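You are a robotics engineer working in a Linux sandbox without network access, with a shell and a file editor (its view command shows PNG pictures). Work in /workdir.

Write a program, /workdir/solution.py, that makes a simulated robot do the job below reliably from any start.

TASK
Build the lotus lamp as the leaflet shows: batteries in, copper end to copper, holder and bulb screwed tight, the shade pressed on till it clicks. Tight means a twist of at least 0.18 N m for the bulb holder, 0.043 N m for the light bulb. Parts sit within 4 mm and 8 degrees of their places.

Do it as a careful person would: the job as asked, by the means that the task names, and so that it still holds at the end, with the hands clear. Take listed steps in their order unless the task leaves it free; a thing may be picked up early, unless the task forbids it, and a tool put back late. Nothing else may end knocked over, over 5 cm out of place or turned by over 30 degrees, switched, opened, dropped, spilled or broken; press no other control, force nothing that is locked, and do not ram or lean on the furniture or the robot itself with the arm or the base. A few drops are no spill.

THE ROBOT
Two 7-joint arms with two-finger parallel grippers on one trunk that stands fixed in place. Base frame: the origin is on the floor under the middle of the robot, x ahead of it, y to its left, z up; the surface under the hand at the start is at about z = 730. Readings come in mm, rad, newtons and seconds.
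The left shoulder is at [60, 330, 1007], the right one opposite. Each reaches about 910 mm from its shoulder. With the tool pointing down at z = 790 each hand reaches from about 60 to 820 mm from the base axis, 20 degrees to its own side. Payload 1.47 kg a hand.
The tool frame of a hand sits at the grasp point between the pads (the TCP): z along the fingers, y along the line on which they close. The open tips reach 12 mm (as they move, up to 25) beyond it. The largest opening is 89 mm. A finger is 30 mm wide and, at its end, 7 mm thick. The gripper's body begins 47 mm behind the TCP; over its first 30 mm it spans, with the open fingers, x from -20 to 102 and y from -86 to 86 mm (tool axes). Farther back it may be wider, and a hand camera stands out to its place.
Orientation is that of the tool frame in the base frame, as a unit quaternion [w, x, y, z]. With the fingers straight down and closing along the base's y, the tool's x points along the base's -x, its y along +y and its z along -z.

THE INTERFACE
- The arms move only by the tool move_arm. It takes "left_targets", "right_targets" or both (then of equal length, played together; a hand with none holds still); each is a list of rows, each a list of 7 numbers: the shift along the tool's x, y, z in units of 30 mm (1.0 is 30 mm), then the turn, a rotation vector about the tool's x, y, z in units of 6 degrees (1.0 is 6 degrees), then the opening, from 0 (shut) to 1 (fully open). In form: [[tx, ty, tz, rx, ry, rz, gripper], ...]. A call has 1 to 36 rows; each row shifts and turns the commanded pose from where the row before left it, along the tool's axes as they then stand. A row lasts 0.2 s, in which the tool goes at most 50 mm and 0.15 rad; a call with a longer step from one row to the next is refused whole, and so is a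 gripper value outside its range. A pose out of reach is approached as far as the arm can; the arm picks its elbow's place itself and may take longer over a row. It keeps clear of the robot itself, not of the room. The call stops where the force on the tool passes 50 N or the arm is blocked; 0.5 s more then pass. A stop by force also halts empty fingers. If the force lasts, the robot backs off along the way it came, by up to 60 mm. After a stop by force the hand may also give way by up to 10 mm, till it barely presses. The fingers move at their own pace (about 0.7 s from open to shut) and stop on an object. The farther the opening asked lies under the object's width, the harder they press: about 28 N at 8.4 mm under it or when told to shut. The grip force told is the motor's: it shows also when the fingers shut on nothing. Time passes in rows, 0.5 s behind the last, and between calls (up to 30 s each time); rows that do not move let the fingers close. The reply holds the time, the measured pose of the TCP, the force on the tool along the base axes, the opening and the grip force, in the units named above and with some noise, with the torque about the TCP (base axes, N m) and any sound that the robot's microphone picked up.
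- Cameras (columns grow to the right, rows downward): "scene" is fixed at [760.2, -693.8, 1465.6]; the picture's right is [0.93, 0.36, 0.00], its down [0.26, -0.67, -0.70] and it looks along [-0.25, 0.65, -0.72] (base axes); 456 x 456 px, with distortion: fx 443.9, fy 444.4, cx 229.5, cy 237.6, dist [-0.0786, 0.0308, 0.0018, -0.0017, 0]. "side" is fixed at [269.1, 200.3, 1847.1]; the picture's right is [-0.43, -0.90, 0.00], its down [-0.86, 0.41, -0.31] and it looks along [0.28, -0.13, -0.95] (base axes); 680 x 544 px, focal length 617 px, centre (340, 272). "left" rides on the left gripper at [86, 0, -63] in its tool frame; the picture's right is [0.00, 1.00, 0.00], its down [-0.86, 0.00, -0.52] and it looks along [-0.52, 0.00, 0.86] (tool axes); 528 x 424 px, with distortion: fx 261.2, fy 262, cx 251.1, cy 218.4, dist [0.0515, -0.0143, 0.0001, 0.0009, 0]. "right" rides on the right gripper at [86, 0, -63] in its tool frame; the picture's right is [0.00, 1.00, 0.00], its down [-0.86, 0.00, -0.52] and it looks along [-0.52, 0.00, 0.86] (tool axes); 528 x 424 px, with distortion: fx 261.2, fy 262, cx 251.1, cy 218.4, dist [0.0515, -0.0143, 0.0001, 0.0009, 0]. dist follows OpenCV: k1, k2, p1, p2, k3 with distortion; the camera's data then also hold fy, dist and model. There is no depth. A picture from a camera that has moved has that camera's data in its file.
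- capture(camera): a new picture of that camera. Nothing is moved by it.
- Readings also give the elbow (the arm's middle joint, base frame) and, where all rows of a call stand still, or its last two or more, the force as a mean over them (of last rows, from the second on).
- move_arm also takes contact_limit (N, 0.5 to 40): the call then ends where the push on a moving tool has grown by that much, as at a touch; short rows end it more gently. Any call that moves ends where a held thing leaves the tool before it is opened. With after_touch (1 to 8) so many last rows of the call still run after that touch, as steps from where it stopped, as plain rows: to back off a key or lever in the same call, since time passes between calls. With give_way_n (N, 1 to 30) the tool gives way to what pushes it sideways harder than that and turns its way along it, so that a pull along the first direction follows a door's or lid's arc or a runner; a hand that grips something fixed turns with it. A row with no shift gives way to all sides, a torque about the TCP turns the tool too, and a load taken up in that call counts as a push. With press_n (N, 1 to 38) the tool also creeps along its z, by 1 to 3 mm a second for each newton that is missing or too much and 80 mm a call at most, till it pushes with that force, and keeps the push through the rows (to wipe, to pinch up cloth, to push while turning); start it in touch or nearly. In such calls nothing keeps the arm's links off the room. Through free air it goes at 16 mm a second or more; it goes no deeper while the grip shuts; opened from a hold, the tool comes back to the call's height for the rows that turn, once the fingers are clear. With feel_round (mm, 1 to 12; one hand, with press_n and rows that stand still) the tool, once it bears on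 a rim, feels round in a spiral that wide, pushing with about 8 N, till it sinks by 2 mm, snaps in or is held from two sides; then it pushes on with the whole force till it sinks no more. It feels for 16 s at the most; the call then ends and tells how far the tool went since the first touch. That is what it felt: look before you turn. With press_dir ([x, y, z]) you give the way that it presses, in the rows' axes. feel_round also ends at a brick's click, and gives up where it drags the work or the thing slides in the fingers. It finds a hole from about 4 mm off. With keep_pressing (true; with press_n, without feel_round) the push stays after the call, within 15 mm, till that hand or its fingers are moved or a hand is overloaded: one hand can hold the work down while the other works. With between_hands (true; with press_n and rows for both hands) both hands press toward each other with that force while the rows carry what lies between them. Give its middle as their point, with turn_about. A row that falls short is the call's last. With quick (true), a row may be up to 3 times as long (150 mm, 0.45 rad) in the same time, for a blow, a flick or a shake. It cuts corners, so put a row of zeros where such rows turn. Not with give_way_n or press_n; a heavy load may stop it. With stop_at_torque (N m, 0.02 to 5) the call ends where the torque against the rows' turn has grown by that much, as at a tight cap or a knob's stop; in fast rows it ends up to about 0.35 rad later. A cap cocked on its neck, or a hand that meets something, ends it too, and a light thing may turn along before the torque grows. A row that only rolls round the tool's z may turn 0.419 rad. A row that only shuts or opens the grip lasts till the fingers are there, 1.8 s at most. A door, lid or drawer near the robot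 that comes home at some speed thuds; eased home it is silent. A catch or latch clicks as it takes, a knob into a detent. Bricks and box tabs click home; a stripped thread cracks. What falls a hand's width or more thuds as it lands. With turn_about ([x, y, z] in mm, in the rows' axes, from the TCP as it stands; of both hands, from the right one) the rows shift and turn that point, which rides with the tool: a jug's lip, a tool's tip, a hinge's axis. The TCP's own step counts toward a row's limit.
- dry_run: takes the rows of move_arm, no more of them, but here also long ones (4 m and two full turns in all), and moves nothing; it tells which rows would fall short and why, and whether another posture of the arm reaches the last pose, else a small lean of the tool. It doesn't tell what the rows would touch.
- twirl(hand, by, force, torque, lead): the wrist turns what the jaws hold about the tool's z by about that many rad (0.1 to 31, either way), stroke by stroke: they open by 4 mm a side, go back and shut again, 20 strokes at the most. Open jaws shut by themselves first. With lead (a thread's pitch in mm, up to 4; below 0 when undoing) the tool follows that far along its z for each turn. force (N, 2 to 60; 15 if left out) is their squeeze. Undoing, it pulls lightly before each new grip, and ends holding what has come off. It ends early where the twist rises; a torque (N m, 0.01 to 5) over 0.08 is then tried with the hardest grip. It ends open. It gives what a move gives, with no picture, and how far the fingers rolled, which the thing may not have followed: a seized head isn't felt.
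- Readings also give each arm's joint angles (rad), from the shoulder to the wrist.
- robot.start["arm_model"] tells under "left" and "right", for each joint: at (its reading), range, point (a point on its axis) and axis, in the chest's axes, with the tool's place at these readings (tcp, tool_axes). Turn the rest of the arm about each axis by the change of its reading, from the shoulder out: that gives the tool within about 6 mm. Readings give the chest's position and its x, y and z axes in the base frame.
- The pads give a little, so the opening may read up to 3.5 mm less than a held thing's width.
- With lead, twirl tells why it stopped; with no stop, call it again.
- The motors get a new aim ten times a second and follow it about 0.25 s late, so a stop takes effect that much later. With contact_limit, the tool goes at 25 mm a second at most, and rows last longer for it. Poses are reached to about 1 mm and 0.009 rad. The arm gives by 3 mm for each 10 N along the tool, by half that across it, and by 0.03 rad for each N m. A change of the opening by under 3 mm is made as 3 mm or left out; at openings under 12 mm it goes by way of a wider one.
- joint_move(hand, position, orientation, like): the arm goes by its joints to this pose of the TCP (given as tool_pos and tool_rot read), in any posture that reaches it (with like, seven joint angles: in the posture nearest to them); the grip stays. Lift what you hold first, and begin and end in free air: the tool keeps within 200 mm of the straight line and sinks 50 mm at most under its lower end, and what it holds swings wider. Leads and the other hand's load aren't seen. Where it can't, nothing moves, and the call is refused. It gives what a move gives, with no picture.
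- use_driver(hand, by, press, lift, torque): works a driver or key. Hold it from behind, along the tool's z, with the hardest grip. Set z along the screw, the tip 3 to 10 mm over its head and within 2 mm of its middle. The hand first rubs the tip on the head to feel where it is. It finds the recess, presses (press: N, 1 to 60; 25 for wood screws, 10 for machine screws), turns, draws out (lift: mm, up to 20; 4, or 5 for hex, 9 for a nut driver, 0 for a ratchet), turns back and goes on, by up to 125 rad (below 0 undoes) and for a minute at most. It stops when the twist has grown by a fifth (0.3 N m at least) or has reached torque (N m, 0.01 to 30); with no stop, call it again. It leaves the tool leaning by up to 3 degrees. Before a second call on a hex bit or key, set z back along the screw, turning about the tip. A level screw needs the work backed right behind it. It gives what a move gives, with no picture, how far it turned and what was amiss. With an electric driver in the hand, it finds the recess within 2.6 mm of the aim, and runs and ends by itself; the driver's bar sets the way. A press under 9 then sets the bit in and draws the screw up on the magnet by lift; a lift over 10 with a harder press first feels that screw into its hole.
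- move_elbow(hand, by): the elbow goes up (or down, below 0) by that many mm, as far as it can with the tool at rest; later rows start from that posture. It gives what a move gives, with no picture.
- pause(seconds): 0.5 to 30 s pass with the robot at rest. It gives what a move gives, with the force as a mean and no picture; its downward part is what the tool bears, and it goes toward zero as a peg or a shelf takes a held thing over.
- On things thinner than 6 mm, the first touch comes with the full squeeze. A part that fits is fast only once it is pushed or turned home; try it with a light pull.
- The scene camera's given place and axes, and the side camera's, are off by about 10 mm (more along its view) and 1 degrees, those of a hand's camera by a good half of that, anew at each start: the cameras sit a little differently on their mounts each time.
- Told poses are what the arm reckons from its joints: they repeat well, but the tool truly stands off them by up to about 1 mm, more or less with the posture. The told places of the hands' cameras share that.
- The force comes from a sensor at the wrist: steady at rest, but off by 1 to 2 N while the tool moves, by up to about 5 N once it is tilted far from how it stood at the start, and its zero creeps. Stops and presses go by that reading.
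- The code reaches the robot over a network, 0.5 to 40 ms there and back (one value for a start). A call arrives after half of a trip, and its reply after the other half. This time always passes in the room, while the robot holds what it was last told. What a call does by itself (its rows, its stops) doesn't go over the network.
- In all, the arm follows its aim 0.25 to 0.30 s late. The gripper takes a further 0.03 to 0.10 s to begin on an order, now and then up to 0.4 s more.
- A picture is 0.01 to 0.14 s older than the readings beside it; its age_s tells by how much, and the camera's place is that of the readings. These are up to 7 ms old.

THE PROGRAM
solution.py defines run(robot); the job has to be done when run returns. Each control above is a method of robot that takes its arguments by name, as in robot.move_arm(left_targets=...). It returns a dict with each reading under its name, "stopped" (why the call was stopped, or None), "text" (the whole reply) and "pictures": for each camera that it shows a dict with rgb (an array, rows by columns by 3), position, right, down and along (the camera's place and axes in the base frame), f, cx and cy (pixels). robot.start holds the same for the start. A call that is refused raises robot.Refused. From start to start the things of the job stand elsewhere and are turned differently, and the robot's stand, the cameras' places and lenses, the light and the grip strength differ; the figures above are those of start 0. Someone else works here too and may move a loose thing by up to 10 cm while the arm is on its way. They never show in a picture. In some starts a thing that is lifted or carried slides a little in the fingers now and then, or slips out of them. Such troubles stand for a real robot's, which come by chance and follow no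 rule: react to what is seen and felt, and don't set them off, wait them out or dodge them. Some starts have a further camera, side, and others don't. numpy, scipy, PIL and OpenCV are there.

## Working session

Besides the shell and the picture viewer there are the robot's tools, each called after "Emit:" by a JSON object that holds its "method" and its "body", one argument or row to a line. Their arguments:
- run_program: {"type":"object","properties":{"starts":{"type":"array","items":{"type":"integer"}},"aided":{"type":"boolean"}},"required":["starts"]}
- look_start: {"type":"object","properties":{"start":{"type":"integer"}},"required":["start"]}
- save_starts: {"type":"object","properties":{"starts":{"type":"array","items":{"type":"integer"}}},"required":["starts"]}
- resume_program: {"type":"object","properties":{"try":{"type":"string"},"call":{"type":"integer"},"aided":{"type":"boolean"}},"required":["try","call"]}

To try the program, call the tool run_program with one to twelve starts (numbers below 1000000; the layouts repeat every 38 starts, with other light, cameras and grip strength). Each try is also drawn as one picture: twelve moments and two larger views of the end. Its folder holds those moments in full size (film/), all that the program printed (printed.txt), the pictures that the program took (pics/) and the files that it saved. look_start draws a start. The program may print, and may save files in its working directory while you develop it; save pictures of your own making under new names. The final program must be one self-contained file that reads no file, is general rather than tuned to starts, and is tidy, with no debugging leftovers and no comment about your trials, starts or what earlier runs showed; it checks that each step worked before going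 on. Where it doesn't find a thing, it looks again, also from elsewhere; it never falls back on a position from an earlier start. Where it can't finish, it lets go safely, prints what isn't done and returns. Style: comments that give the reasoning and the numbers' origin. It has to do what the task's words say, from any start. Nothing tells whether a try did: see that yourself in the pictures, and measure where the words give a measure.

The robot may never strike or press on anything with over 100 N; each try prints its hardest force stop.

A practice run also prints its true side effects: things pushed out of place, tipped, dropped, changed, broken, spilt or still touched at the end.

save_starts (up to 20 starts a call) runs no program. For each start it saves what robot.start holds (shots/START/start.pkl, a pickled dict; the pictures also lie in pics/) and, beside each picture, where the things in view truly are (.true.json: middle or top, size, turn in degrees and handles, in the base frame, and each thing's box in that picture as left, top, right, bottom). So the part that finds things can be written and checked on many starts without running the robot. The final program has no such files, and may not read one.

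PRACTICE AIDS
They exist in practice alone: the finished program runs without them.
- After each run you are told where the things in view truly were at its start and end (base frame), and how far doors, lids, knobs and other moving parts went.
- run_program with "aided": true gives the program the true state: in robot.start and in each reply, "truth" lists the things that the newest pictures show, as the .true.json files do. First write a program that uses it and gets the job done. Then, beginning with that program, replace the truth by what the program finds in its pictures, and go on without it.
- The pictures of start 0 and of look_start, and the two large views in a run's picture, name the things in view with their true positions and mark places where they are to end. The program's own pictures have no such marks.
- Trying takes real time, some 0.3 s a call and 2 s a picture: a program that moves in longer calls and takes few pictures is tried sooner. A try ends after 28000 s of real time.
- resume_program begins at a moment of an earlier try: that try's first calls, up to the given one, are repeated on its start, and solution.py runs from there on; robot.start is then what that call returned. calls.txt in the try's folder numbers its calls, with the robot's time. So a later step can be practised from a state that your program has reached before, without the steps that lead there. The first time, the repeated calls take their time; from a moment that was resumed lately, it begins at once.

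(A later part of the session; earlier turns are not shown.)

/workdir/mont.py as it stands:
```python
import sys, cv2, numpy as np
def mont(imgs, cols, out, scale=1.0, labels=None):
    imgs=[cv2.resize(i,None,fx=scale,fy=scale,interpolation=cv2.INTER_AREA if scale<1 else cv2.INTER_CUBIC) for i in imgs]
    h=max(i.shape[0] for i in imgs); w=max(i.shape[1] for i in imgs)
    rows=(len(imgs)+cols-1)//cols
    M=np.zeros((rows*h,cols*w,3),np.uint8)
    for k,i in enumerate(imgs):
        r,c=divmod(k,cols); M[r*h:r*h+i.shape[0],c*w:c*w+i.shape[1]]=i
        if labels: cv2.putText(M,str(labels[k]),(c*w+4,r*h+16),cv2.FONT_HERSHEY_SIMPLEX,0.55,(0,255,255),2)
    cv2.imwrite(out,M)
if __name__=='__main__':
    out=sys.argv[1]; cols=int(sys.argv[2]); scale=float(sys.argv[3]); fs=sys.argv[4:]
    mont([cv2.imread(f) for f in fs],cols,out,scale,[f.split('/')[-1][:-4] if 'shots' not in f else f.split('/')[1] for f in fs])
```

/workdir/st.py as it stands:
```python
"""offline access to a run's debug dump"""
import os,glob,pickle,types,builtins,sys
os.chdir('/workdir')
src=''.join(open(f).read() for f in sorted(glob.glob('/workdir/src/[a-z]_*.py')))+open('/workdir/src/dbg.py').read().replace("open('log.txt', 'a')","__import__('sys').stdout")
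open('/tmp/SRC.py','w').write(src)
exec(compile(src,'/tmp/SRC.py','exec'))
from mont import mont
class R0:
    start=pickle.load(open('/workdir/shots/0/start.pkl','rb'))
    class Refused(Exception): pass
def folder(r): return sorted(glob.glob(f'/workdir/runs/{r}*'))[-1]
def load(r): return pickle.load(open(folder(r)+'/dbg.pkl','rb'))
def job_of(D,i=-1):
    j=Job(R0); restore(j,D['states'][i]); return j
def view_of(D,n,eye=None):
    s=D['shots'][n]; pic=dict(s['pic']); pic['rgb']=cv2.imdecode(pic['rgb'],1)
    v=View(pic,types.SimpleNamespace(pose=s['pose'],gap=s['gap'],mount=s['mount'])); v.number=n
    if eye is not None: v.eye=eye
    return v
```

Emit:
{"method": "run_program", "body": {
  "starts": [191,193,195,199,203,210,211,212,214,216,218,192]
}}

```text
start 191: the program ran to its end; ended at 1347 s after 800 calls; force stops 0; side effects: none; picture: runs/038_start191/film.png
truly, at the start (base frame, mm): lamp foot middle [589.0, 160.0, 844.0], turned 88.0 degrees; battery middle [528.0, 7.0, 743.0], turned -92.0 degrees; battery middle [527.0, -58.0, 743.0], turned -92.0 degrees; foot cover middle [737.0, -210.0, 756.0], turned 180.0 degrees; stem sleeve middle [628.0, -13.0, 744.0], turned 23.0 degrees; leaf pair middle [768.0, -58.0, 743.0], turned 124.0 degrees; stem sleeve middle [546.0, -250.0, 744.0], turned -107.0 degrees; leaf pair middle [687.0, -49.0, 743.0], turned -92.0 degrees; stem sleeve middle [617.0, -278.0, 744.0], turned -152.0 degrees; calyx middle [567.0, 393.0, 743.0], turned -87.0 degrees; large petal tier middle [766.0, 549.0, 752.0], turned -176.0 degrees; spacer middle [612.0, 579.0, 740.0], turned 82.0 degrees; medium petal tier middle [710.0, 340.0, 757.0], turned -87.0 degrees; spacer middle [556.0, 293.0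, 740.0], turned -55.0 degrees; small petal tier middle [521.0, 538.0, 758.0], turned -114.0 degrees; stamen crown middle [455.0, 261.0, 738.0], turned 102.0 degrees
truly, at the end (base frame, mm): lamp foot middle [483.0, 129.0, 844.0], turned 153.0 degrees; battery middle [461.0, 141.0, 751.0], turned 153.0 degrees; battery middle [505.0, 117.0, 751.0], turned -27.0 degrees; foot cover middle [483.0, 129.0, 764.0], turned -150.0 degrees; stem sleeve middle [483.0, 129.0, 792.0], turned -107.0 degrees; leaf pair middle [484.0, 129.0, 835.0], turned -58.0 degrees; stem sleeve middle [483.0, 129.0, 820.0], turned 56.0 degrees; leaf pair middle [483.0, 129.0, 807.0], turned -147.0 degrees; stem sleeve middle [483.0, 129.0, 848.0], turned -51.0 degrees; calyx middle [480.0, 128.0, 863.0], turned -174.0 degrees; large petal tier middle [484.0, 129.0, 885.0], turned 91.0 degrees; spacer middle [483.0, 129.0, 915.0], turned -25.0 degrees; medium petal tier middle [484.0, 129.0, 915.0], turned -177.0 degrees; spacer middle [484.0, 129.0, 890.0], turned -147.0 degrees; small petal tier middle [484.0, 129.0, 942.0], turned 154.0 degrees; stamen crown middle [484.0, 129.0, 941.0], turned -20.0 degrees
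At the first battery: the left hand did not arrive (stopped in row 7 (left hand): the held thing left the tool; the commanded pose is now the measured one).
At the small petal tier at 190 mm: the left hand did not arrive (stopped in row 4 (left hand): the held thing left the tool; the commanded pose is now the measured one).
The lamp is built.

start 193: the program ran to its end; ended at 1459 s after 842 calls; force stops 1, the hardest at 50 N; side effects: none; picture: runs/038_start193/film.png
truly, at the start (base frame, mm): lamp foot middle [568.0, 64.0, 844.0], turned 83.0 degrees; battery middle [443.0, -132.0, 743.0], turned -89.0 degrees; battery middle [445.0, -197.0, 743.0], turned -89.0 degrees; foot cover middle [638.0, -420.0, 756.0], turned 71.0 degrees; stem sleeve middle [656.0, -322.0, 744.0], turned -68.0 degrees; leaf pair middle [679.0, -177.0, 743.0], turned -89.0 degrees; stem sleeve middle [526.0, -105.0, 744.0], turned 0.0 degrees; leaf pair middle [604.0, -179.0, 743.0], turned -89.0 degrees; stem sleeve middle [410.0, -356.0, 744.0], turned 111.0 degrees; calyx middle [422.0, 299.0, 743.0], turned -2.0 degrees; large petal tier middle [688.0, 464.0, 752.0], turned 66.0 degrees; spacer middle [548.0, 457.0, 740.0], turned 36.0 degrees; medium petal tier middle [733.0, 273.0, 753.0], turned -83.0 degrees; spacer middle [495.0, 208.0, 740.0], turned 149.0 degrees; small petal tier middle [413.0, 442.0, 758.0], turned 143.0 degrees; stamen crown middle [414.0, 214.0, 741.0], turned -162.0 degrees
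truly, at the end (base frame, mm): lamp foot middle [438.0, 38.0, 844.0], turned 136.0 degrees; battery middle [421.0, 55.0, 751.0], turned 136.0 degrees; battery middle [455.0, 20.0, 751.0], turned -44.0 degrees; foot cover middle [439.0, 38.0, 764.0], turned 155.0 degrees; stem sleeve middle [438.0, 38.0, 848.0], turned 23.0 degrees; leaf pair middle [439.0, 38.0, 835.0], turned 107.0 degrees; stem sleeve middle [438.0, 38.0, 792.0], turned 66.0 degrees; leaf pair middle [439.0, 38.0, 807.0], turned 16.0 degrees; stem sleeve middle [438.0, 38.0, 820.0], turned -112.0 degrees; calyx middle [437.0, 35.0, 863.0], turned -116.0 degrees; large petal tier middle [438.0, 38.0, 885.0], turned -44.0 degrees; spacer middle [438.0, 38.0, 915.0], turned -71.0 degrees; medium petal tier middle [438.0, 38.0, 915.0], turned -135.0 degrees; spacer middle [438.0, 38.0, 890.0], turned 66.0 degrees; small petal tier middle [437.0, 38.0, 942.0], turned 16.0 degrees; stamen crown middle [437.0, 38.0, 941.0], turned 123.0 degrees
At the leaf pair at 70 mm: the right hand did not arrive (stopped in row 3 (right hand): the force on the tool passed its limit at 50 N (the readings are from after the stop); the commanded pose is now the measured one).
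At the leaf pair at 98 mm: the leaf pair has moved.
The lamp is built.

start 195: the program ran to its end; ended at 1483 s after 915 calls; force stops 1, the hardest at 50 N; side effects: none; picture: runs/038_start195/film.png
truly, at the start (base frame, mm): lamp foot middle [616.0, 97.0, 844.0], turned 47.0 degrees; battery middle [531.0, -78.0, 743.0], turned -88.0 degrees; battery middle [533.0, -143.0, 743.0], turned -88.0 degrees; foot cover middle [777.0, -367.0, 754.0], turned -159.0 degrees; stem sleeve middle [657.0, -21.0, 738.0], turned 179.0 degrees; leaf pair middle [800.0, -158.0, 743.0], turned 38.0 degrees; stem sleeve middle [602.0, -67.0, 744.0], turned -114.0 degrees; leaf pair middle [630.0, -233.0, 743.0], turned -83.0 degrees; stem sleeve middle [570.0, -208.0, 744.0], turned -89.0 degrees; calyx middle [581.0, 378.0, 743.0], turned -180.0 degrees; large petal tier middle [754.0, 453.0, 752.0], turned 4.0 degrees; spacer middle [722.0, 349.0, 740.0], turned 34.0 degrees; medium petal tier middle [787.0, 249.0, 757.0], turned 70.0 degrees; spacer middle [648.0, 258.0, 740.0], turned 108.0 degrees; small petal tier middle [535.0, 537.0, 758.0], turned -67.0 degrees; stamen crown middle [551.0, 280.0, 741.0], turned -58.0 degrees
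truly, at the end (base frame, mm): lamp foot middle [534.0, 75.0, 844.0], turned -29.0 degrees; battery middle [557.0, 62.0, 751.0], turned -29.0 degrees; battery middle [513.0, 88.0, 751.0], turned 151.0 degrees; foot cover middle [534.0, 76.0, 764.0], turned -129.0 degrees; stem sleeve middle [534.0, 75.0, 792.0], turned 32.0 degrees; leaf pair middle [534.0, 75.0, 835.0], turned 121.0 degrees; stem sleeve middle [534.0, 75.0, 820.0], turned 65.0 degrees; leaf pair middle [535.0, 76.0, 807.0], turned 31.0 degrees; stem sleeve middle [534.0, 76.0, 848.0], turned -18.0 degrees; calyx middle [535.0, 78.0, 863.0], turned 77.0 degrees; large petal tier middle [534.0, 75.0, 885.0], turned -91.0 degrees; spacer middle [534.0, 76.0, 915.0], turned -57.0 degrees; medium petal tier middle [534.0, 76.0, 915.0], turned 2.0 degrees; spacer middle [534.0, 75.0, 890.0], turned 17.0 degrees; small petal tier middle [534.0, 75.0, 942.0], turned 90.0 degrees; stamen crown middle [534.0, 75.0, 941.0], turned -137.0 degrees
At the first battery: the left hand did not arrive (stopped in row 11 (left hand): the force on the tool passed its limit at 50 N (the readings are from after the stop); the commanded pose is now the measured one).
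At the leaf pair at 98 mm: the fingers did not close on the leaf pair.
At the small petal tier at 190 mm: the left hand did not arrive (stopped in row 22 (left hand): the held thing left the tool; the commanded pose is now the measured one).
The lamp is built.

start 199: the program ran to its end; ended at 1247 s after 730 calls; force stops 0; side effects: none; picture: runs/038_start199/film.png
truly, at the start (base frame, mm): lamp foot middle [426.0, 52.0, 844.0], turned -168.0 degrees; battery middle [351.0, -139.0, 743.0], turned -91.0 degrees; battery middle [351.0, -204.0, 743.0], turned -91.0 degrees; foot cover middle [604.0, -409.0, 754.0], turned -58.0 degrees; stem sleeve middle [461.0, -74.0, 738.0], turned 97.0 degrees; leaf pair middle [611.0, -117.0, 743.0], turned -103.0 degrees; stem sleeve middle [331.0, -245.0, 744.0], turned -32.0 degrees; leaf pair middle [511.0, -192.0, 743.0], turned -91.0 degrees; stem sleeve middle [383.0, -84.0, 738.0], turned 2.0 degrees; calyx middle [330.0, 289.0, 743.0], turned -158.0 degrees; large petal tier middle [594.0, 409.0, 752.0], turned 167.0 degrees; spacer middle [461.0, 431.0, 740.0], turned 5.0 degrees; medium petal tier middle [587.0, 218.0, 757.0], turned -173.0 degrees; spacer middle [343.0, 502.0, 738.0], turned 13.0 degrees; small petal tier middle [378.0, 432.0, 758.0], turned -90.0 degrees; stamen crown middle [480.0, 163.0, 740.0], turned 173.0 degrees
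truly, at the end (base frame, mm): lamp foot middle [426.0, 52.0, 844.0], turned 140.0 degrees; battery middle [445.0, 36.0, 751.0], turned -40.0 degrees; battery middle [407.0, 69.0, 751.0], turned 140.0 degrees; foot cover middle [426.0, 52.0, 764.0], turned 25.0 degrees; stem sleeve middle [425.0, 52.0, 792.0], turned -155.0 degrees; leaf pair middle [426.0, 51.0, 807.0], turned -161.0 degrees; stem sleeve middle [426.0, 52.0, 848.0], turned 85.0 degrees; leaf pair middle [426.0, 52.0, 835.0], turned 111.0 degrees; stem sleeve middle [426.0, 52.0, 820.0], turned 73.0 degrees; calyx middle [423.0, 50.0, 863.0], turned -148.0 degrees; large petal tier middle [426.0, 52.0, 885.0], turned 77.0 degrees; spacer middle [425.0, 52.0, 890.0], turned -100.0 degrees; medium petal tier middle [426.0, 51.0, 915.0], turned 109.0 degrees; spacer middle [425.0, 52.0, 915.0], turned -163.0 degrees; small petal tier middle [426.0, 52.0, 942.0], turned 140.0 degrees; stamen crown middle [426.0, 52.0, 941.0], turned 90.0 degrees
At the second battery: the left hand cannot get there.
The lamp is built.

start 203: the program ran to its end; ended at 1345 s after 780 calls; force stops 0; side effects: none; picture: runs/038_start203/film.png
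truly, at the start (base frame, mm): lamp foot middle [617.0, 90.0, 844.0], turned -144.0 degrees; battery middle [494.0, -78.0, 743.0], turned -88.0 degrees; battery middle [496.0, -143.0, 743.0], turned -88.0 degrees; foot cover middle [761.0, -337.0, 754.0], turned 125.0 degrees; stem sleeve middle [552.0, -221.0, 744.0], turned 44.0 degrees; leaf pair middle [771.0, -74.0, 741.0], turned 106.0 degrees; stem sleeve middle [546.0, -384.0, 738.0], turned 174.0 degrees; leaf pair middle [655.0, -124.0, 743.0], turned -88.0 degrees; stem sleeve middle [427.0, -217.0, 738.0], turned -139.0 degrees; calyx middle [552.0, 349.0, 743.0], turned -87.0 degrees; large petal tier middle [666.0, 515.0, 752.0], turned 69.0 degrees; spacer middle [714.0, 387.0, 740.0], turned 2.0 degrees; medium petal tier middle [726.0, 293.0, 757.0], turned 1.0 degrees; spacer middle [632.0, 266.0, 740.0], turned 142.0 degrees; small petal tier middle [502.0, 480.0, 758.0], turned -87.0 degrees; stamen crown middle [580.0, 261.0, 741.0], turned 0.0 degrees
truly, at the end (base frame, mm): lamp foot middle [485.0, 95.0, 844.0], turned 152.0 degrees; battery middle [506.0, 84.0, 751.0], turned -28.0 degrees; battery middle [462.0, 107.0, 751.0], turned 152.0 degrees; foot cover middle [485.0, 95.0, 764.0], turned 159.0 degrees; stem sleeve middle [486.0, 96.0, 820.0], turned -163.0 degrees; leaf pair middle [485.0, 96.0, 835.0], turned 121.0 degrees; leaf pair middle [485.0, 96.0, 807.0], turned -147.0 degrees; stem sleeve middle [485.0, 96.0, 792.0], turned -112.0 degrees; calyx middle [482.0, 97.0, 863.0], turned 156.0 degrees; large petal tier middle [485.0, 96.0, 885.0], turned -27.0 degrees; spacer middle [485.0, 96.0, 915.0], turned -86.0 degrees; medium petal tier middle [485.0, 95.0, 915.0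], turned -117.0 degrees; spacer middle [486.0, 96.0, 890.0], turned 74.0 degrees; small petal tier middle [485.0, 95.0, 942.0], turned 156.0 degrees; stamen crown middle [485.0, 95.0, 941.0], turned -77.0 degrees; bulb holder middle [485.0, 95.0, 962.0], turned -140.0 degrees
At the first battery: the left hand did not arrive (stopped in row 11 (left hand): the held thing left the tool; the commanded pose is now the measured one).
At the foot cover at 14 mm: the foot cover is not where it was seen.
The lamp is built.

start 210: the program ran to its end; ended at 1423 s after 899 calls; force stops 0; side effects: none; picture: runs/038_start210/film.png
truly, at the start (base frame, mm): lamp foot middle [571.0, 13.0, 844.0], turned 109.0 degrees; battery middle [390.0, -169.0, 743.0], turned -90.0 degrees; battery middle [390.0, -234.0, 743.0], turned -90.0 degrees; foot cover middle [657.0, -455.0, 754.0], turned 49.0 degrees; stem sleeve middle [341.0, -422.0, 744.0], turned -111.0 degrees; leaf pair middle [640.0, -160.0, 743.0], turned -116.0 degrees; stem sleeve middle [328.0, -310.0, 738.0], turned -8.0 degrees; leaf pair middle [550.0, -220.0, 743.0], turned -90.0 degrees; stem sleeve middle [463.0, -184.0, 744.0], turned -82.0 degrees; calyx middle [458.0, 259.0, 743.0], turned -94.0 degrees; large petal tier middle [602.0, 402.0, 752.0], turned 95.0 degrees; spacer middle [395.0, 299.0, 740.0], turned 99.0 degrees; medium petal tier middle [619.0, 195.0, 757.0], turned -94.0 degrees; spacer middle [391.0, 129.0, 739.0], turned -26.0 degrees; small petal tier middle [425.0, 424.0, 758.0], turned 51.0 degrees; stamen crown middle [486.0, 168.0, 741.0], turned 89.0 degrees
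truly, at the end (base frame, mm): lamp foot middle [482.0, -8.0, 844.0], turned 33.0 degrees; battery middle [503.0, 5.0, 751.0], turned 33.0 degrees; battery middle [462.0, -21.0, 751.0], turned -147.0 degrees; foot cover middle [483.0, -9.0, 764.0], turned 111.0 degrees; leaf pair middle [482.0, -8.0, 807.0], turned -90.0 degrees; stem sleeve middle [483.0, -8.0, 820.0], turned 73.0 degrees; leaf pair middle [482.0, -8.0, 835.0], turned 3.0 degrees; stem sleeve middle [483.0, -9.0, 792.0], turned 22.0 degrees; calyx middle [479.0, -10.0, 862.0], turned -145.0 degrees; large petal tier middle [482.0, -8.0, 885.0], turned -27.0 degrees; spacer middle [321.0, 239.0, 738.0], turned -69.0 degrees; medium petal tier middle [483.0, -8.0, 915.0], turned -178.0 degrees; spacer middle [483.0, -8.0, 890.0], turned -42.0 degrees; small petal tier middle [425.0, 424.0, 758.0], turned 51.0 degrees; stamen crown middle [486.0, 168.0, 741.0], turned 89.0 degrees; bulb holder middle [492.0, -384.0, 752.0], turned -55.0 degrees
At the spacer at 181 mm: the left hand did not arrive (stopped in row 3 (left hand): the held thing left the tool; the commanded pose is now the measured one).
At the spacer at 181 mm: the spacer is not where it was seen.
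At the spacer at 181 mm: the spacer is not where it was seen.
At the spacer at 181 mm: the spacer is not where it was seen.
At the spacer at 181 mm: the spacer is not where it was seen.
At the spacer at 181 mm: the spacer is not where it was seen.
At the spacer at 181 mm: the left hand finds no place to look from.
At the spacer at 181 mm: the spacer is not where it was seen.
Not done: the spacer at 181 mm, the small petal tier at 190 mm, the stamen crown at 206 mm, the bulb holder at 216 mm, tightening the bulb holder, the light bulb at 236 mm, tightening the light bulb, the shade at 236 mm, pressing the shade home.

start 211: the program ran to its end; ended at 1270 s after 739 calls; force stops 0; side effects: none; picture: runs/038_start211/film.png
truly, at the start (base frame, mm): lamp foot middle [552.0, 149.0, 844.0], turned 10.0 degrees; battery middle [403.0, -18.0, 743.0], turned -91.0 degrees; battery middle [403.0, -83.0, 743.0], turned -91.0 degrees; foot cover middle [646.0, -246.0, 756.0], turned 2.0 degrees; stem sleeve middle [325.0, -140.0, 738.0], turned 170.0 degrees; leaf pair middle [660.0, -87.0, 743.0], turned 104.0 degrees; stem sleeve middle [535.0, -258.0, 744.0], turned -121.0 degrees; leaf pair middle [563.0, -71.0, 743.0], turned -91.0 degrees; stem sleeve middle [436.0, -131.0, 744.0], turned -75.0 degrees; calyx middle [398.0, 379.0, 743.0], turned -122.0 degrees; large petal tier middle [568.0, 586.0, 752.0], turned 1.0 degrees; spacer middle [629.0, 487.0, 740.0], turned -68.0 degrees; medium petal tier middle [677.0, 304.0, 752.0], turned 98.0 degrees; spacer middle [506.0, 346.0, 740.0], turned -143.0 degrees; small petal tier middle [391.0, 523.0, 758.0], turned -151.0 degrees; stamen crown middle [450.0, 283.0, 741.0], turned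 8.0 degrees
truly, at the end (base frame, mm): lamp foot middle [431.0, 91.0, 844.0], turned -31.0 degrees; battery middle [452.0, 77.0, 751.0], turned -31.0 degrees; battery middle [410.0, 104.0, 751.0], turned 149.0 degrees; foot cover middle [431.0, 91.0, 764.0], turned 61.0 degrees; stem sleeve middle [431.0, 91.0, 792.0], turned -143.0 degrees; leaf pair middle [431.0, 91.0, 835.0], turned -64.0 degrees; stem sleeve middle [431.0, 91.0, 848.0], turned -31.0 degrees; leaf pair middle [431.0, 91.0, 807.0], turned 28.0 degrees; stem sleeve middle [431.0, 91.0, 820.0], turned 44.0 degrees; calyx middle [428.0, 93.0, 863.0], turned 149.0 degrees; large petal tier middle [430.0, 90.0, 885.0], turned -90.0 degrees; spacer middle [431.0, 91.0, 915.0], turned -180.0 degrees; medium petal tier middle [430.0, 91.0, 915.0], turned -2.0 degrees; spacer middle [431.0, 90.0, 890.0], turned 122.0 degrees; small petal tier middle [430.0, 91.0, 942.0], turned 87.0 degrees; stamen crown middle [430.0, 90.0, 941.0], turned -72.0 degrees
At the stem sleeve at 54 mm: the stem sleeve has moved.
The lamp is built.

start 212: the program ran to its end; ended at 1292 s after 810 calls; force stops 0; side effects: none; picture: runs/038_start212/film.png
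truly, at the start (base frame, mm): lamp foot middle [549.0, 1.0, 844.0], turned -69.0 degrees; battery middle [440.0, -169.0, 743.0], turned -90.0 degrees; battery middle [440.0, -234.0, 743.0], turned -90.0 degrees; foot cover middle [625.0, -451.0, 756.0], turned 132.0 degrees; stem sleeve middle [425.0, -379.0, 744.0], turned -84.0 degrees; leaf pair middle [670.0, -161.0, 743.0], turned 93.0 degrees; stem sleeve middle [512.0, -429.0, 744.0], turned -72.0 degrees; leaf pair middle [601.0, -279.0, 743.0], turned 179.0 degrees; stem sleeve middle [724.0, -220.0, 738.0], turned 11.0 degrees; calyx middle [540.0, 277.0, 743.0], turned -84.0 degrees; large petal tier middle [677.0, 438.0, 752.0], turned 92.0 degrees; spacer middle [459.0, 282.0, 740.0], turned -84.0 degrees; medium petal tier middle [700.0, 217.0, 757.0], turned 43.0 degrees; spacer middle [387.0, 310.0, 734.0], turned -70.0 degrees; small petal tier middle [515.0, 444.0, 758.0], turned -45.0 degrees; stamen crown middle [476.0, 177.0, 741.0], turned -154.0 degrees
truly, at the end (base frame, mm): lamp foot middle [509.0, -3.0, 844.0], turned -148.0 degrees; battery middle [530.0, 9.0, 751.0], turned 32.0 degrees; battery middle [487.0, -17.0, 751.0], turned -148.0 degrees; foot cover middle [509.0, -4.0, 764.0], turned -17.0 degrees; stem sleeve middle [509.0, -3.0, 820.0], turned 19.0 degrees; leaf pair middle [509.0, -4.0, 807.0], turned -89.0 degrees; stem sleeve middle [509.0, -3.0, 848.0], turned 9.0 degrees; leaf pair middle [509.0, -3.0, 835.0], turned -180.0 degrees; stem sleeve middle [509.0, -3.0, 792.0], turned 124.0 degrees; calyx middle [506.0, -6.0, 863.0], turned -148.0 degrees; large petal tier middle [509.0, -3.0, 885.0], turned -28.0 degrees; spacer middle [509.0, -4.0, 890.0], turned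 -151.0 degrees; medium petal tier middle [509.0, -3.0, 915.0], turned -56.0 degrees; spacer middle [509.0, -4.0, 915.0], turned -157.0 degrees; small petal tier middle [509.0, -4.0, 942.0], turned -149.0 degrees; stamen crown middle [509.0, -4.0, 941.0], turned 68.0 degrees
At the stem sleeve at 54 mm: the stem sleeve has moved.
At the large petal tier at 140 mm: the large petal tier has moved.
The lamp is built.

start 214: the program ran to its end; ended at 1253 s after 762 calls; force stops 0; side effects: none; picture: runs/038_start214/film.png
truly, at the start (base frame, mm): lamp foot middle [661.0, 174.0, 844.0], turned 25.0 degrees; battery middle [510.0, 25.0, 743.0], turned -92.0 degrees; battery middle [508.0, -40.0, 743.0], turned -92.0 degrees; foot cover middle [774.0, -257.0, 754.0], turned 37.0 degrees; stem sleeve middle [760.0, -146.0, 744.0], turned 145.0 degrees; leaf pair middle [743.0, -34.0, 743.0], turned -92.0 degrees; stem sleeve middle [605.0, -189.0, 744.0], turned 145.0 degrees; leaf pair middle [668.0, -31.0, 743.0], turned -92.0 degrees; stem sleeve middle [462.0, 27.0, 744.0], turned 83.0 degrees; calyx middle [616.0, 625.0, 743.0], turned -89.0 degrees; large petal tier middle [766.0, 626.0, 752.0], turned -6.0 degrees; spacer middle [494.0, 548.0, 740.0], turned 106.0 degrees; medium petal tier middle [728.0, 407.0, 757.0], turned 105.0 degrees; spacer middle [503.0, 326.0, 734.0], turned -112.0 degrees; small petal tier middle [487.0, 646.0, 758.0], turned -147.0 degrees; stamen crown middle [513.0, 389.0, 741.0], turned -55.0 degrees
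truly, at the end (base frame, mm): lamp foot middle [484.0, 132.0, 844.0], turned -34.0 degrees; battery middle [504.0, 118.0, 751.0], turned -34.0 degrees; battery middle [463.0, 147.0, 751.0], turned 146.0 degrees; foot cover middle [484.0, 131.0, 764.0], turned 171.0 degrees; stem sleeve middle [484.0, 132.0, 848.0], turned -160.0 degrees; leaf pair middle [484.0, 132.0, 835.0], turned -66.0 degrees; stem sleeve middle [484.0, 132.0, 820.0], turned 179.0 degrees; leaf pair middle [484.0, 132.0, 807.0], turned -154.0 degrees; stem sleeve middle [485.0, 132.0, 792.0], turned 87.0 degrees; calyx middle [481.0, 134.0, 863.0], turned 149.0 degrees; large petal tier middle [484.0, 132.0, 885.0], turned -92.0 degrees; spacer middle [484.0, 132.0, 915.0], turned -29.0 degrees; medium petal tier middle [484.0, 132.0, 915.0], turned -4.0 degrees; spacer middle [484.0, 132.0, 890.0], turned 150.0 degrees; small petal tier middle [484.0, 132.0, 942.0], turned 85.0 degrees; stamen crown middle [484.0, 132.0, 941.0], turned -164.0 degrees
At the foot cover at 14 mm: the right hand did not arrive (stopped in row 3 (right hand): the held thing left the tool; the commanded pose is now the measured one).
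The lamp is built.

start 216: the program ran to its end; ended at 1393 s after 814 calls; force stops 0; side effects: none; picture: runs/038_start216/film.png
truly, at the start (base frame, mm): lamp foot middle [637.0, -14.0, 844.0], turned -178.0 degrees; battery middle [490.0, -169.0, 743.0], turned -90.0 degrees; battery middle [490.0, -234.0, 743.0], turned -90.0 degrees; foot cover middle [735.0, -411.0, 756.0], turned 164.0 degrees; stem sleeve middle [495.0, -270.0, 744.0], turned -39.0 degrees; leaf pair middle [529.0, -374.0, 743.0], turned 10.0 degrees; stem sleeve middle [494.0, -115.0, 738.0], turned -172.0 degrees; leaf pair middle [650.0, -220.0, 743.0], turned -90.0 degrees; stem sleeve middle [773.0, -295.0, 738.0], turned -172.0 degrees; calyx middle [576.0, 249.0, 743.0], turned -86.0 degrees; large petal tier middle [747.0, 436.0, 752.0], turned 163.0 degrees; spacer middle [589.0, 316.0, 740.0], turned 5.0 degrees; medium petal tier middle [706.0, 173.0, 757.0], turned 12.0 degrees; spacer middle [556.0, 120.0, 740.0], turned -72.0 degrees; small petal tier middle [492.0, 363.0, 758.0], turned -134.0 degrees; stamen crown middle [426.0, 128.0, 735.0], turned 136.0 degrees
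truly, at the end (base frame, mm): lamp foot middle [495.0, 9.0, 844.0], turned 153.0 degrees; battery middle [516.0, -3.0, 751.0], turned -27.0 degrees; battery middle [474.0, 20.0, 751.0], turned 153.0 degrees; foot cover middle [496.0, 9.0, 764.0], turned -18.0 degrees; stem sleeve middle [495.0, 10.0, 820.0], turned 98.0 degrees; leaf pair middle [496.0, 10.0, 835.0], turned -57.0 degrees; stem sleeve middle [495.0, 10.0, 792.0], turned -76.0 degrees; leaf pair middle [495.0, 10.0, 807.0], turned 32.0 degrees; stem sleeve middle [496.0, 9.0, 848.0], turned -63.0 degrees; calyx middle [493.0, 6.0, 863.0], turned -134.0 degrees; large petal tier middle [495.0, 9.0, 885.0], turned 94.0 degrees; spacer middle [495.0, 10.0, 915.0], turned -58.0 degrees; medium petal tier middle [495.0, 9.0, 915.0], turned -59.0 degrees; spacer middle [495.0, 9.0, 890.0], turned -95.0 degrees; small petal tier middle [495.0, 9.0, 942.0], turned 157.0 degrees; stamen crown middle [495.0, 9.0, 941.0], turned 59.0 degrees
At the foot cover at 14 mm: the right hand did not arrive (stopped in row 3 (right hand): the held thing left the tool; the commanded pose is now the measured one).
At the foot cover at 14 mm: the right hand did not arrive (stopped in row 3 (right hand): the held thing left the tool; the commanded pose is now the measured one).
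The lamp is built.

start 218: the program ran to its end; ended at 1191 s after 744 calls; force stops 0; side effects: none; picture: runs/038_start218/film.png
truly, at the start (base frame, mm): lamp foot middle [500.0, 148.0, 844.0], turned -66.0 degrees; battery middle [397.0, -53.0, 743.0], turned -81.0 degrees; battery middle [406.0, -118.0, 743.0], turned -81.0 degrees; foot cover middle [675.0, -283.0, 755.0], turned -103.0 degrees; stem sleeve middle [327.0, -140.0, 738.0], turned -76.0 degrees; leaf pair middle [656.0, -35.0, 743.0], turned -95.0 degrees; stem sleeve middle [468.0, -43.0, 744.0], turned 35.0 degrees; leaf pair middle [562.0, -80.0, 743.0], turned -81.0 degrees; stem sleeve middle [436.0, -261.0, 744.0], turned -135.0 degrees; calyx middle [394.0, 431.0, 743.0], turned -10.0 degrees; large petal tier middle [582.0, 534.0, 752.0], turned 34.0 degrees; spacer middle [499.0, 406.0, 740.0], turned -180.0 degrees; medium petal tier middle [620.0, 320.0, 757.0], turned -93.0 degrees; spacer middle [515.0, 360.0, 740.0], turned 156.0 degrees; small petal tier middle [397.0, 572.0, 758.0], turned 79.0 degrees; stamen crown middle [332.0, 287.0, 741.0], turned -152.0 degrees
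truly, at the end (base frame, mm): lamp foot middle [429.0, 93.0, 844.0], turned -36.0 degrees; battery middle [409.0, 107.0, 751.0], turned 144.0 degrees; battery middle [449.0, 78.0, 751.0], turned -36.0 degrees; foot cover middle [429.0, 93.0, 764.0], turned -59.0 degrees; stem sleeve middle [429.0, 93.0, 820.0], turned -28.0 degrees; leaf pair middle [429.0, 93.0, 835.0], turned -67.0 degrees; stem sleeve middle [429.0, 93.0, 792.0], turned 108.0 degrees; leaf pair middle [429.0, 93.0, 807.0], turned 24.0 degrees; stem sleeve middle [429.0, 93.0, 848.0], turned -61.0 degrees; calyx middle [429.0, 90.0, 863.0], turned -107.0 degrees; large petal tier middle [430.0, 93.0, 885.0], turned -95.0 degrees; spacer middle [430.0, 93.0, 915.0], turned 82.0 degrees; medium petal tier middle [430.0, 93.0, 915.0], turned 173.0 degrees; spacer middle [429.0, 93.0, 890.0], turned 68.0 degrees; small petal tier middle [429.0, 93.0, 942.0], turned -38.0 degrees; stamen crown middle [429.0, 94.0, 941.0], turned 131.0 degrees
At tightening the light bulb: the right hand did not arrive (out of reach).
The lamp is built.

start 192: the program ran to its end; ended at 1183 s after 720 calls; force stops 0; side effects: none; picture: runs/038_start192/film.png
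truly, at the start (base frame, mm): lamp foot middle [664.0, 141.0, 844.0], turned -68.0 degrees; battery middle [463.0, -4.0, 743.0], turned -94.0 degrees; battery middle [458.0, -68.0, 743.0], turned -94.0 degrees; foot cover middle [573.0, -247.0, 756.0], turned 46.0 degrees; stem sleeve middle [578.0, 11.0, 744.0], turned 121.0 degrees; leaf pair middle [721.0, -96.0, 743.0], turned 103.0 degrees; stem sleeve middle [499.0, 30.0, 744.0], turned -131.0 degrees; leaf pair middle [589.0, -103.0, 743.0], turned -19.0 degrees; stem sleeve middle [428.0, -203.0, 744.0], turned 80.0 degrees; calyx middle [508.0, 407.0, 743.0], turned -89.0 degrees; large petal tier middle [630.0, 561.0, 752.0], turned -12.0 degrees; spacer middle [468.0, 468.0, 740.0], turned 10.0 degrees; medium petal tier middle [653.0, 313.0, 757.0], turned -89.0 degrees; spacer middle [398.0, 489.0, 738.0], turned 152.0 degrees; small petal tier middle [437.0, 597.0, 758.0], turned 49.0 degrees; stamen crown middle [454.0, 319.0, 741.0], turned -170.0 degrees
truly, at the end (base frame, mm): lamp foot middle [480.0, 131.0, 844.0], turned -29.0 degrees; battery middle [459.0, 143.0, 751.0], turned 151.0 degrees; battery middle [502.0, 118.0, 751.0], turned -29.0 degrees; foot cover middle [480.0, 132.0, 764.0], turned 136.0 degrees; stem sleeve middle [480.0, 132.0, 820.0], turned -178.0 degrees; leaf pair middle [479.0, 131.0, 835.0], turned 121.0 degrees; stem sleeve middle [480.0, 132.0, 792.0], turned 157.0 degrees; leaf pair middle [479.0, 132.0, 807.0], turned 31.0 degrees; stem sleeve middle [480.0, 131.0, 848.0], turned -144.0 degrees; calyx middle [476.0, 131.0, 863.0], turned -173.0 degrees; large petal tier middle [479.0, 132.0, 885.0], turned -150.0 degrees; spacer middle [480.0, 131.0,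 890.0], turned -96.0 degrees; medium petal tier middle [480.0, 132.0, 915.0], turned -179.0 degrees; spacer middle [480.0, 132.0, 915.0], turned 104.0 degrees; small petal tier middle [481.0, 131.0, 942.0], turned -90.0 degrees; stamen crown middle [480.0, 131.0, 941.0], turned 102.0 degrees
The lamp is built.
```

```bash
cd /workdir; cat lg.sh; awk '/== the spacer at 181/{f=1} f' runs/038_start210/log.txt | cut -c1-190 | grep -v "lamp 0\.\|^   [a-z]* [a-z]* *\[.*small\|holder\|shade\|bulb\|crown\|small petal" | head -90
```

```text
#!/bin/bash
# lg.sh [run prefix] : log of the newest (or named) run without the survey's list
d=$(ls -d /workdir/runs/${1}* | tail -1); echo $d; grep -v '^   [a-z]' $d/log.txt | cut -c1-${W:-190}
== the spacer at 181 mm at 669 s, call 464, real 956
    inspect 0.87 [395.03 298.63 740.85] [0.01 0.   1.  ] [-0.48 -0.65  0.47]
    cost 2.7
    grasp left [395.3  298.68 762.81] [-0.01 -0.   -1.  ] -5 in part [-0.    0.   26.46] [ 0.  0. -1.]
    last look 0.86 [ 0.31  0.13 -0.22]
    gap 16.8 27.3 [ 0.2  0.4 -0.2]
    HEARD stopped in row 3 (left hand): the held thing left the tool; the commanded pose is now the measured one [ 0.2  0.2 -0.2] [395.7 298.5 832.3]
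!! TROUBLE the left hand did not arrive (stopped in row 3 (left hand): the held thing left the tool; the commanded pose is now the measured one) ['put_on:1749', 'bring:1756', 'fetch:1414', '
== the spacer at 181 mm at 690 s, call 478, real 980
   spacer [ 391.91 -329.17  743.7 ] [0.07 0.05 1.  ] (0.16, 0.59)
  stand [482.2   -8.27 729.99] -58 -> [482.2   -8.27 730.  ] -58
    skew [-1.17 -0.53 -0.45]
    weak 0.48 [-0.32 -0.56  0.76]
    inspect 0.34 [ 387.94 -328.74  745.91] [0.58 0.74 0.34] [-3.98  0.43  2.21]
!! TROUBLE the spacer is not where it was seen ['put_on:1749', 'bring:1756', 'fetch:1397', 'inspect:1372']
== the spacer at 181 mm at 802 s, call 541, real 1112
   spacer [330.64 241.48 739.78] [-0.19 -0.62  0.76] (0.26, 0.31)
   wooden ring [ 390.86 -324.82  742.07] [-0.01 -0.01  1.  ] (0.42, 0.72)
  stand [482.19  -8.45 729.98] -58 -> [482.19  -8.45 730.  ] -58
    skew [ 0.15  1.04 -0.53]
    inspect 0.12 [331.99 239.19 737.95] [-0.34 -0.77  0.55] [ 1.35 -2.29 -1.83]
!! TROUBLE the spacer is not where it was seen ['put_on:1749', 'bring:1756', 'fetch:1397', 'inspect:1372']
== the spacer at 181 mm at 897 s, call 596, real 1211
   spacer [310.22 206.05 746.43] [-0.85 -0.    0.52] (0.43, 0.29)
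   wooden ring [ 391.27 -325.2   741.71] [-0.08  0.04  1.  ] (0.41, 0.72)
  stand [482.1   -8.25 729.97] -58 -> [482.1   -8.25 730.  ] -58
    skew [ 0.32  1.13 -0.85]
    inspect 0.29 [316.1  212.86 762.24] [ 0.79 -0.   -0.62] [ 5.88  6.8  15.81]
!! TROUBLE the spacer is not where it was seen ['put_on:1749', 'bring:1756', 'fetch:1397', 'inspect:1372']
== the spacer at 181 mm at 998 s, call 651, real 1327
   spacer [329.39 241.47 739.86] [-0.76 -0.21  0.62] (0.33, 0.33)
   wooden ring [ 390.88 -324.86  741.77] [-0.05 -0.    1.  ] (0.42, 0.72)
  stand [482.1   -8.36 729.96] -58 -> [482.1   -8.36 730.  ] -58
    skew [ 0.13  1.33 -0.5 ]
    weak 0.49 [ 0.93  0.38 -0.  ]
    inspect 0.42 [321.23 239.21 738.51] [ 0.93  0.37 -0.05] [-8.16 -2.26 -1.35]
!! TROUBLE the spacer is not where it was seen ['put_on:1749', 'bring:1756', 'fetch:1397', 'inspect:1372']
== the spacer at 181 mm at 1104 s, call 712, real 1436
   spacer [ 377.26 -242.12  749.18] [ 0.93  0.07 -0.36] (0.12, 0.19)
   wooden ring [ 391.52 -325.04  742.21] [-0.09  0.03  1.  ] (0.42, 0.72)
  stand [482.26  -8.3  729.95] -58 -> [482.26  -8.3  730.  ] -58
    skew [-1.23 -0.52 -0.48]
    inspect 0.08 [ 377.96 -239.19  752.4 ] [ 0.31  0.82 -0.48] [0.7  2.93 3.22]
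!! TROUBLE the spacer is not where it was seen ['put_on:1749', 'bring:1756', 'fetch:1397', 'inspect:1372']
== the spacer at 181 mm at 1206 s, call 768, real 1540
   spacer [870.  384.  734.5] [0. 0. 1.] (0.22, 0.0)
   wooden ring [ 391.22 -325.21  741.87] [-0.07  0.04  1.  ] (0.43, 0.72)
  stand [482.1   -8.32 729.94] -58 -> [482.1   -8.32 730.  ] -58
    grasp right [482.54  -8.83 961.72] [ 0. -0. -1.] -5 -5
    gap 7.5
    lifted [ -1.5   0.9 -13.5] [482.6  -8.8 976. ]
    skew [-0.    1.14 -0.83]
!! TROUBLE the left hand finds no place to look from ['put_on:1749', 'bring:1756', 'fetch:1397', 'inspect:1362', 'look_at:1311']
== the spacer at 181 mm at 1316 s, call 833, real 1680
   spacer [317.77 237.98 737.43] [ 0.81  0.31 -0.49] (0.16, 0.34)
   wooden ring [ 390.93 -324.95  742.05] [-0.05  0.01  1.  ] (0.43, 0.71)
  stand [482.97  -8.15 729.99] -57 -> [482.97  -8.15 730.  ] -57
    skew [ 0.25  1.24 -0.83]
    weak 0.51 [ 0.91  0.42 -0.06]
    inspect 0.46 [321.06 239.13 738.35] [ 0.92  0.39 -0.06] [3.29 1.15 0.92]
!! TROUBLE the spacer is not where it was seen ['put_on:1749', 'bring:1756', 'fetch:1397', 'inspect:1372']
end 1423 s, call 899, real 1786
```

```bash
cd /workdir && grep -B14 -A8 "passed its limit" runs/038_start193/log.txt | cut -c1-220 | head -50; echo ------; grep -B12 -A6 "passed its limit" runs/038_start195/log.txt | cut -c1-220 | head -40; echo -----; grep -B12 -A12 "TROUBLE" runs/038_start218/log.txt | cut -c1-260
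```

```text
    grasp right [ 605.38 -173.7   767.42] [-0.08 -0.64 -0.76] 69 in part [ 4.01 -0.49 32.04] [-0.64  0.08 -0.77]
    last look 0.85 [-0.11  0.24 -0.49]
    gap 22.1 26.9 [0.4 0.1 0.9]
    lamp 0.71 [437.52  39.99 730.  ] 45.9 [ 0.04 -0.1 ]
    in hand 0.74 [-1.65  0.1   0.98] [ 0.21  0.28 -0.75] 22.1
    going to 216.0 True 227.0 [-0.3 -0.4 -0.2]
    FELT 217.6 [-0.4 -1.3 -9.4] and): it sank and bears again, or is held from two side [-0.1  0.2  0.4]
    going to 69.0 True 217.7 [-0.2 -0.1 -0.2]
    FELT 137.4 [  0.5  -0.1 -80.3]  [-0.2  0.1  0.1]
    going to 69.0 False 69.7 [-0.5 -0.1  0.2]
    lamp 0.64 [437.53  40.02 730.  ] 45.9 [ 0.05 -0.08]
    down to 69.7 beside [ 0.65 -1.32]
    SEAT leaf pair 0.87 [-0.26  0.08 -0.02] [ 0.55 -0.17 13.54]
    grasp right [443.73  39.25 833.8 ] [-0.63 -0.16 -0.76] -19 in part [-5.31  3.5  33.86] [ 0.63 -0.16 -0.76]
    HEARD stops so far: 1, the hardest at 50 N | stopped in row 3 (right hand): the force on the tool passed its limit at 50 N (the readings are from after the stop); the commanded pose is now the measured one [-1.2  0.5
!! TROUBLE the right hand did not arrive (stopped in row 3 (right hand): the force on the tool passed its limit at 50 N (the readings are from after the stop); the commanded pose is now the measured one) ['put_on:1750', 
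== the leaf pair at 70 mm at 416 s, call 241, real 592
    lamp 0.71 [438.13  39.46 730.  ] 46.0 [ 0.65 -0.64]
   large petal tier [689.48 464.9  743.34] [-0.    0.01  1.  ] (0.77, 0.93)
   medium petal tier [729.84 275.33 740.9 ] [ 0.31 -0.07  0.95] (0.58, 0.82)
   leaf pair [ 679.57 -175.46  740.88] [ 0.04 -0.01  1.  ] (0.62, 0.95)
   calyx [419.65 300.19 742.85] [-0.06 -0.01  1.  ] (0.46, 0.87)
   shade [ 525.28 -258.88  757.61] [ 0.94 -0.34 -0.07] (0.59, 0.93)
   bulb holder [ 441.95 -242.64  751.97] [0.03 0.   1.  ] (0.48, 0.89)
------
   stem sleeve [657.37 -21.4  737.07] [ 0.02  0.03 -1.  ] (0.43, 0.9)
   small petal tier [534.98 537.26 742.56] [-0.01  0.01  1.  ] (0.39, 0.82)
   light bulb [ 492.89 -266.23  746.24] [-0.93 -0.38 -0.05] (0.61, 0.72)
   spacer [722.11 348.84 739.41] [-0.04 -0.01  1.  ] (0.65, 0.93)
   spacer [648.06 257.96 739.9 ] [0.04 0.11 0.99] (0.6, 0.95)
   wooden ring [ 535.03 -233.26  740.3 ] [ 0.06 -0.17  0.98] (0.33, 0.61)
  stand [616.16  96.71 730.  ] -43 -> [534.  76. 730.] -118
    lamp 0.86 [615.87  97.42 730.  ] -43.0 [-0.29  0.71]
    grasp left [615.9   97.45 961.78] [-0. -0. -1.] 0 -70
    lamp 0.86 [615.41  97.46 730.  ] -43.0 [-0.46  0.05]
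    gap 7.7
    lifted [  0.    0.  -12.6] [615.4  98.  975.2]
    HEARD stops so far: 1, the hardest at 50 N | stopped in row 11 (left hand): the force on the tool passed its limit at 50 N (the readings are from after the stop); the commanded pose is now the measured one [0.2 0.1 0
!! TROUBLE the left hand did not arrive (stopped in row 11 (left hand): the force on the tool passed its limit at 50 N (the readings are from after the stop); the commanded pose is now the measured one) ['stand_lamp:1606
== the first battery at 109 s, call 56, real 240
    lamp 0.81 [559.5   80.94 730.  ] -92.9 [5.69 2.14]
   foot cover [ 777.44 -368.49  752.82] [ 0.03 -0.07  1.  ] (0.84, 0.74)
   large petal tier [753.69 453.   742.13] [0.   0.01 1.  ] (0.74, 0.95)
   medium petal tier [787.4  248.69 742.96] [0.01 0.01 1.  ] (0.63, 0.86)
   leaf pair [ 800.77 -158.64  739.92] [ 0.04 -0.05  1.  ] (0.72, 0.91)
-----
    going to 240 False 241.8 [-3.2 -3.6  6.1]
    going to 240 False 241.7 [-3.  -4.   8.8]
    lamp 0.68 [429.13  92.72 730.  ] 53.0 [ 0.02 -0.15]
    down to 241.7 beside [ 0.92 -0.06]
    SEAT light bulb 0.63 [ 0.23 -0.09 -1.71] [ 0.43 -0.65  0.03]
    skew [-0.46 -1.27 -0.92]
== tightening the light bulb at 971 s, call 615, real 1697
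      dry: 22 right hand would fall short: row 1 (row 1: joint 5, 7 at its end (1 is at the shoulder); short by 16.0 mm and 0.0 rad; another posture of the arm reaches the last pose)
      dry: 20 right hand would fall short: row 1 (row 1: joint 5, 7 at its end (1 is at the shoulder); short by 23.0 mm and 0.0 rad; another posture of the arm reaches the last pose)
      dry: 24 right hand would fall short: row 1 (row 1: joint 5, 7 at its end (1 is at the shoulder); short by 23.0 mm and 0.0 rad; another posture of the arm reaches the last pose)
      dry: 18 right hand would fall short: row 1 (row 1: joint 5, 7 at its end (1 is at the shoulder); short by 23.0 mm and 0.0 rad; another posture of the arm reaches the last pose)
    NO ROUTE right [ 429.05   92.94 1054.4 ] [  82.28    4.13  -36.1   151.6   174.29   80.62 -175.1 ]
!! TROUBLE the right hand did not arrive (out of reach) ['tighten:1906', 'over_lamp:1899', 'travel:1290', 'rest:291', 'move:242']
== tightening the light bulb at 973 s, call 620, real 1699
    lamp 0.71 [428.82  92.95 730.  ] 53.3 [-0.3   0.08]
   shade [ 481.88 -205.91  757.56] [-0.28  0.95 -0.13] (0.61, 0.91)
   wooden ring [ 419.02 -205.4   741.67] [-0.05  0.01  1.  ] (0.32, 0.72)
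    lamp 0.68 [429.65  92.81 730.  ] 53.4 [ 0.84 -0.14]
    skew [-0.67 -0.27 -0.52]
    lamp 0.76 [430.    92.26 730.  ] 53.1 [ 0.35 -0.56]
    twirl [ 429.    92.4 1012.8] fingers rolled: 9.634 | strokes: 5
    twirl [ 428.6   92.7 1012.5] fingers rolled: 0.716 | strokes: 2 | stopped: the twist at the wrist rose to the torque asked for
    SEAT light bulb 0.69 [-0.37 -0.15  0.54] [ 0.41 -0.3   0.01]
== the shade at 236 mm at 1098 s, call 682, real 1896
    lamp 0.75 [428.53  93.03 729.99] 53.1 [-1.12  0.22]
```

```bash
cd /workdir && grep -h "passed its limit" runs/038_start193/log.txt runs/038_start195/log.txt | cut -c180-; grep -A12 "TROUBLE the left hand did not arrive (stopped in row 11" runs/038_start195/log.txt | tail -0; awk '/== the first battery at 109/{f=1} f' runs/038_start195/log.txt | head -32 | cut -c1-150; cat t43.py; cat crops.py; cat t44.py; sed -n 50,58p runs/038_start195/calls.txt | cut -c1-260
```

```text
d pose is now the measured one [-1.2  0.5  2.4] [434.4  13.1 968.2]
is now the measured one) ['put_on:1750', 'check_seat:1872', 'set_right:1884', 'grip:1422', 'travel:1286', 'move:242']
d pose is now the measured one [0.2 0.1 0.1] [552.5  78.7 983.7]
s now the measured one) ['stand_lamp:1606', 'move:242']
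== the first battery at 109 s, call 56, real 240
    lamp 0.81 [559.5   80.94 730.  ] -92.9 [5.69 2.14]
   foot cover [ 777.44 -368.49  752.82] [ 0.03 -0.07  1.  ] (0.84, 0.74)
   large petal tier [753.69 453.   742.13] [0.   0.01 1.  ] (0.74, 0.95)
   medium petal tier [787.4  248.69 742.96] [0.01 0.01 1.  ] (0.63, 0.86)
   leaf pair [ 800.77 -158.64  739.92] [ 0.04 -0.05  1.  ] (0.72, 0.91)
   leaf pair [ 630.31 -233.72  740.58] [-0.14 -0.02  0.99] (0.67, 0.91)
   calyx [584.68 378.12 742.01] [-0.02  0.02  1.  ] (0.42, 0.93)
   shade [ 605.21 -351.18  757.28] [ 0.   -0.99 -0.13] (0.71, 0.86)
   battery [531.08 -78.49 742.37] [1.   0.03 0.02] (0.61, 0.91)
   battery [ 532.96 -143.48  742.7 ] [1.   0.02 0.02] (0.6, 0.92)
   bulb holder [ 480.95 -318.93  750.75] [-0.29  0.01  0.96] (0.51, 0.82)
   stamen crown [551.11 279.95 741.43] [0.01 0.02 1.  ] (0.52, 0.98)
   stem sleeve [ 569.64 -208.55  742.12] [-0.04 -0.05 -1.  ] (0.6, 0.93)
   stem sleeve [601.76 -67.37 741.97] [-0.01  0.04 -1.  ] (0.57, 0.94)
   stem sleeve [657.28 -21.48 736.86] [ 0.01  0.03 -1.  ] (0.43, 0.92)
   small petal tier [534.9  537.04 742.75] [-0.01  0.01  1.  ] (0.44, 0.83)
   light bulb [ 492.99 -266.53  746.54] [-0.93 -0.36 -0.06] (0.6, 0.72)
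   spacer [721.98 348.77 739.79] [-0.03 -0.    1.  ] (0.65, 0.92)
   spacer [647.99 257.92 740.29] [0.05 0.11 0.99] (0.6, 0.95)
   wooden ring [ 535.35 -233.36  741.15] [ 0.06 -0.14  0.99] (0.33, 0.63)
  stand [559.5   80.94 730.  ] -93 -> [534.  76. 730.] -118
    lamp 0.86 [559.29  81.44 730.  ] -93.0 [-0.2  0.5]
    grasp left [559.29  81.45 961.78] [ 0. -0. -1.] 3 -20
    lamp 0.83 [559.02  81.37 730.  ] -92.7 [-0.28 -0.07]
    gap 7.7
    lifted [ -0.1   0.  -12.6] [560.1  82.3 975.2]
    lamp 0.86 [534.39  75.13 730.  ] -119.0 [ 0.39 -0.87]
    copper 1 {1: np.float32(0.072326936), -1: np.float32(1.1564102)}
    inspect 0.92 [530.47 -77.76 742.99] [1.   0.03 0.  ] [-0.61  0.72  0.62]
    cost 21.7
    grasp left [524.36 -82.45 768.6 ] [ 0.59  0.16 -0.79] 40 in part [-25.63  -4.52  -7.05] [0.8  0.14 0.59]
from st import *
D=load(sys.argv[1]); ims=[]
for n in map(int,sys.argv[2:]):
    v=view_of(D,n); im=v.rgb[...,::-1].copy(); im=(255*(im/255.)**.75).astype(np.uint8); cv2.putText(im,str(n),(5,20),0,.7,(0,255,255),2); ims.append(im)
mont(ims,3,'/workdir/v.png')
import sys,glob,pickle,cv2
from mont import mont
D=pickle.load(open(sorted(glob.glob(f'/workdir/runs/{sys.argv[1]}*'))[-1]+'/dbg.pkl','rb'))
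C=D['crops']; print(len(C)); a=int(sys.argv[2]) if len(sys.argv)>2 else 0; b=int(sys.argv[3]) if len(sys.argv)>3 else a+40
mont([cv2.imdecode(c,1) for c in C[a:b or None]],min(8,len(C[a:b or None])),'/workdir/'+(sys.argv[4] if len(sys.argv)>4 else 'v.png'))
import sys,glob,pickle,cv2
from mont import mont
from st import *
ims=[]
for r in sys.argv[2:]:
    D=load(r); k=0; on=False
    for label,frame,views in D['fits']:
        if label.startswith('inspect'): on=sys.argv[1] in label
        for _ in views:
            if on and (label.startswith('inspect') or label=='last'): ims.append(cv2.imdecode(D['crops'][k],1))
            k+=1
mont(ims,9,'/workdir/v.png')
50 98.0 s move_arm
51 99.6 s move_arm
52 101.7 s move_arm
53 104.3 s move_arm
54 106.2 s move_arm
55 108.3 s move_arm
56 109.3 s move_arm
57 110.2 s move_arm
58 111.6 s move_arm
```

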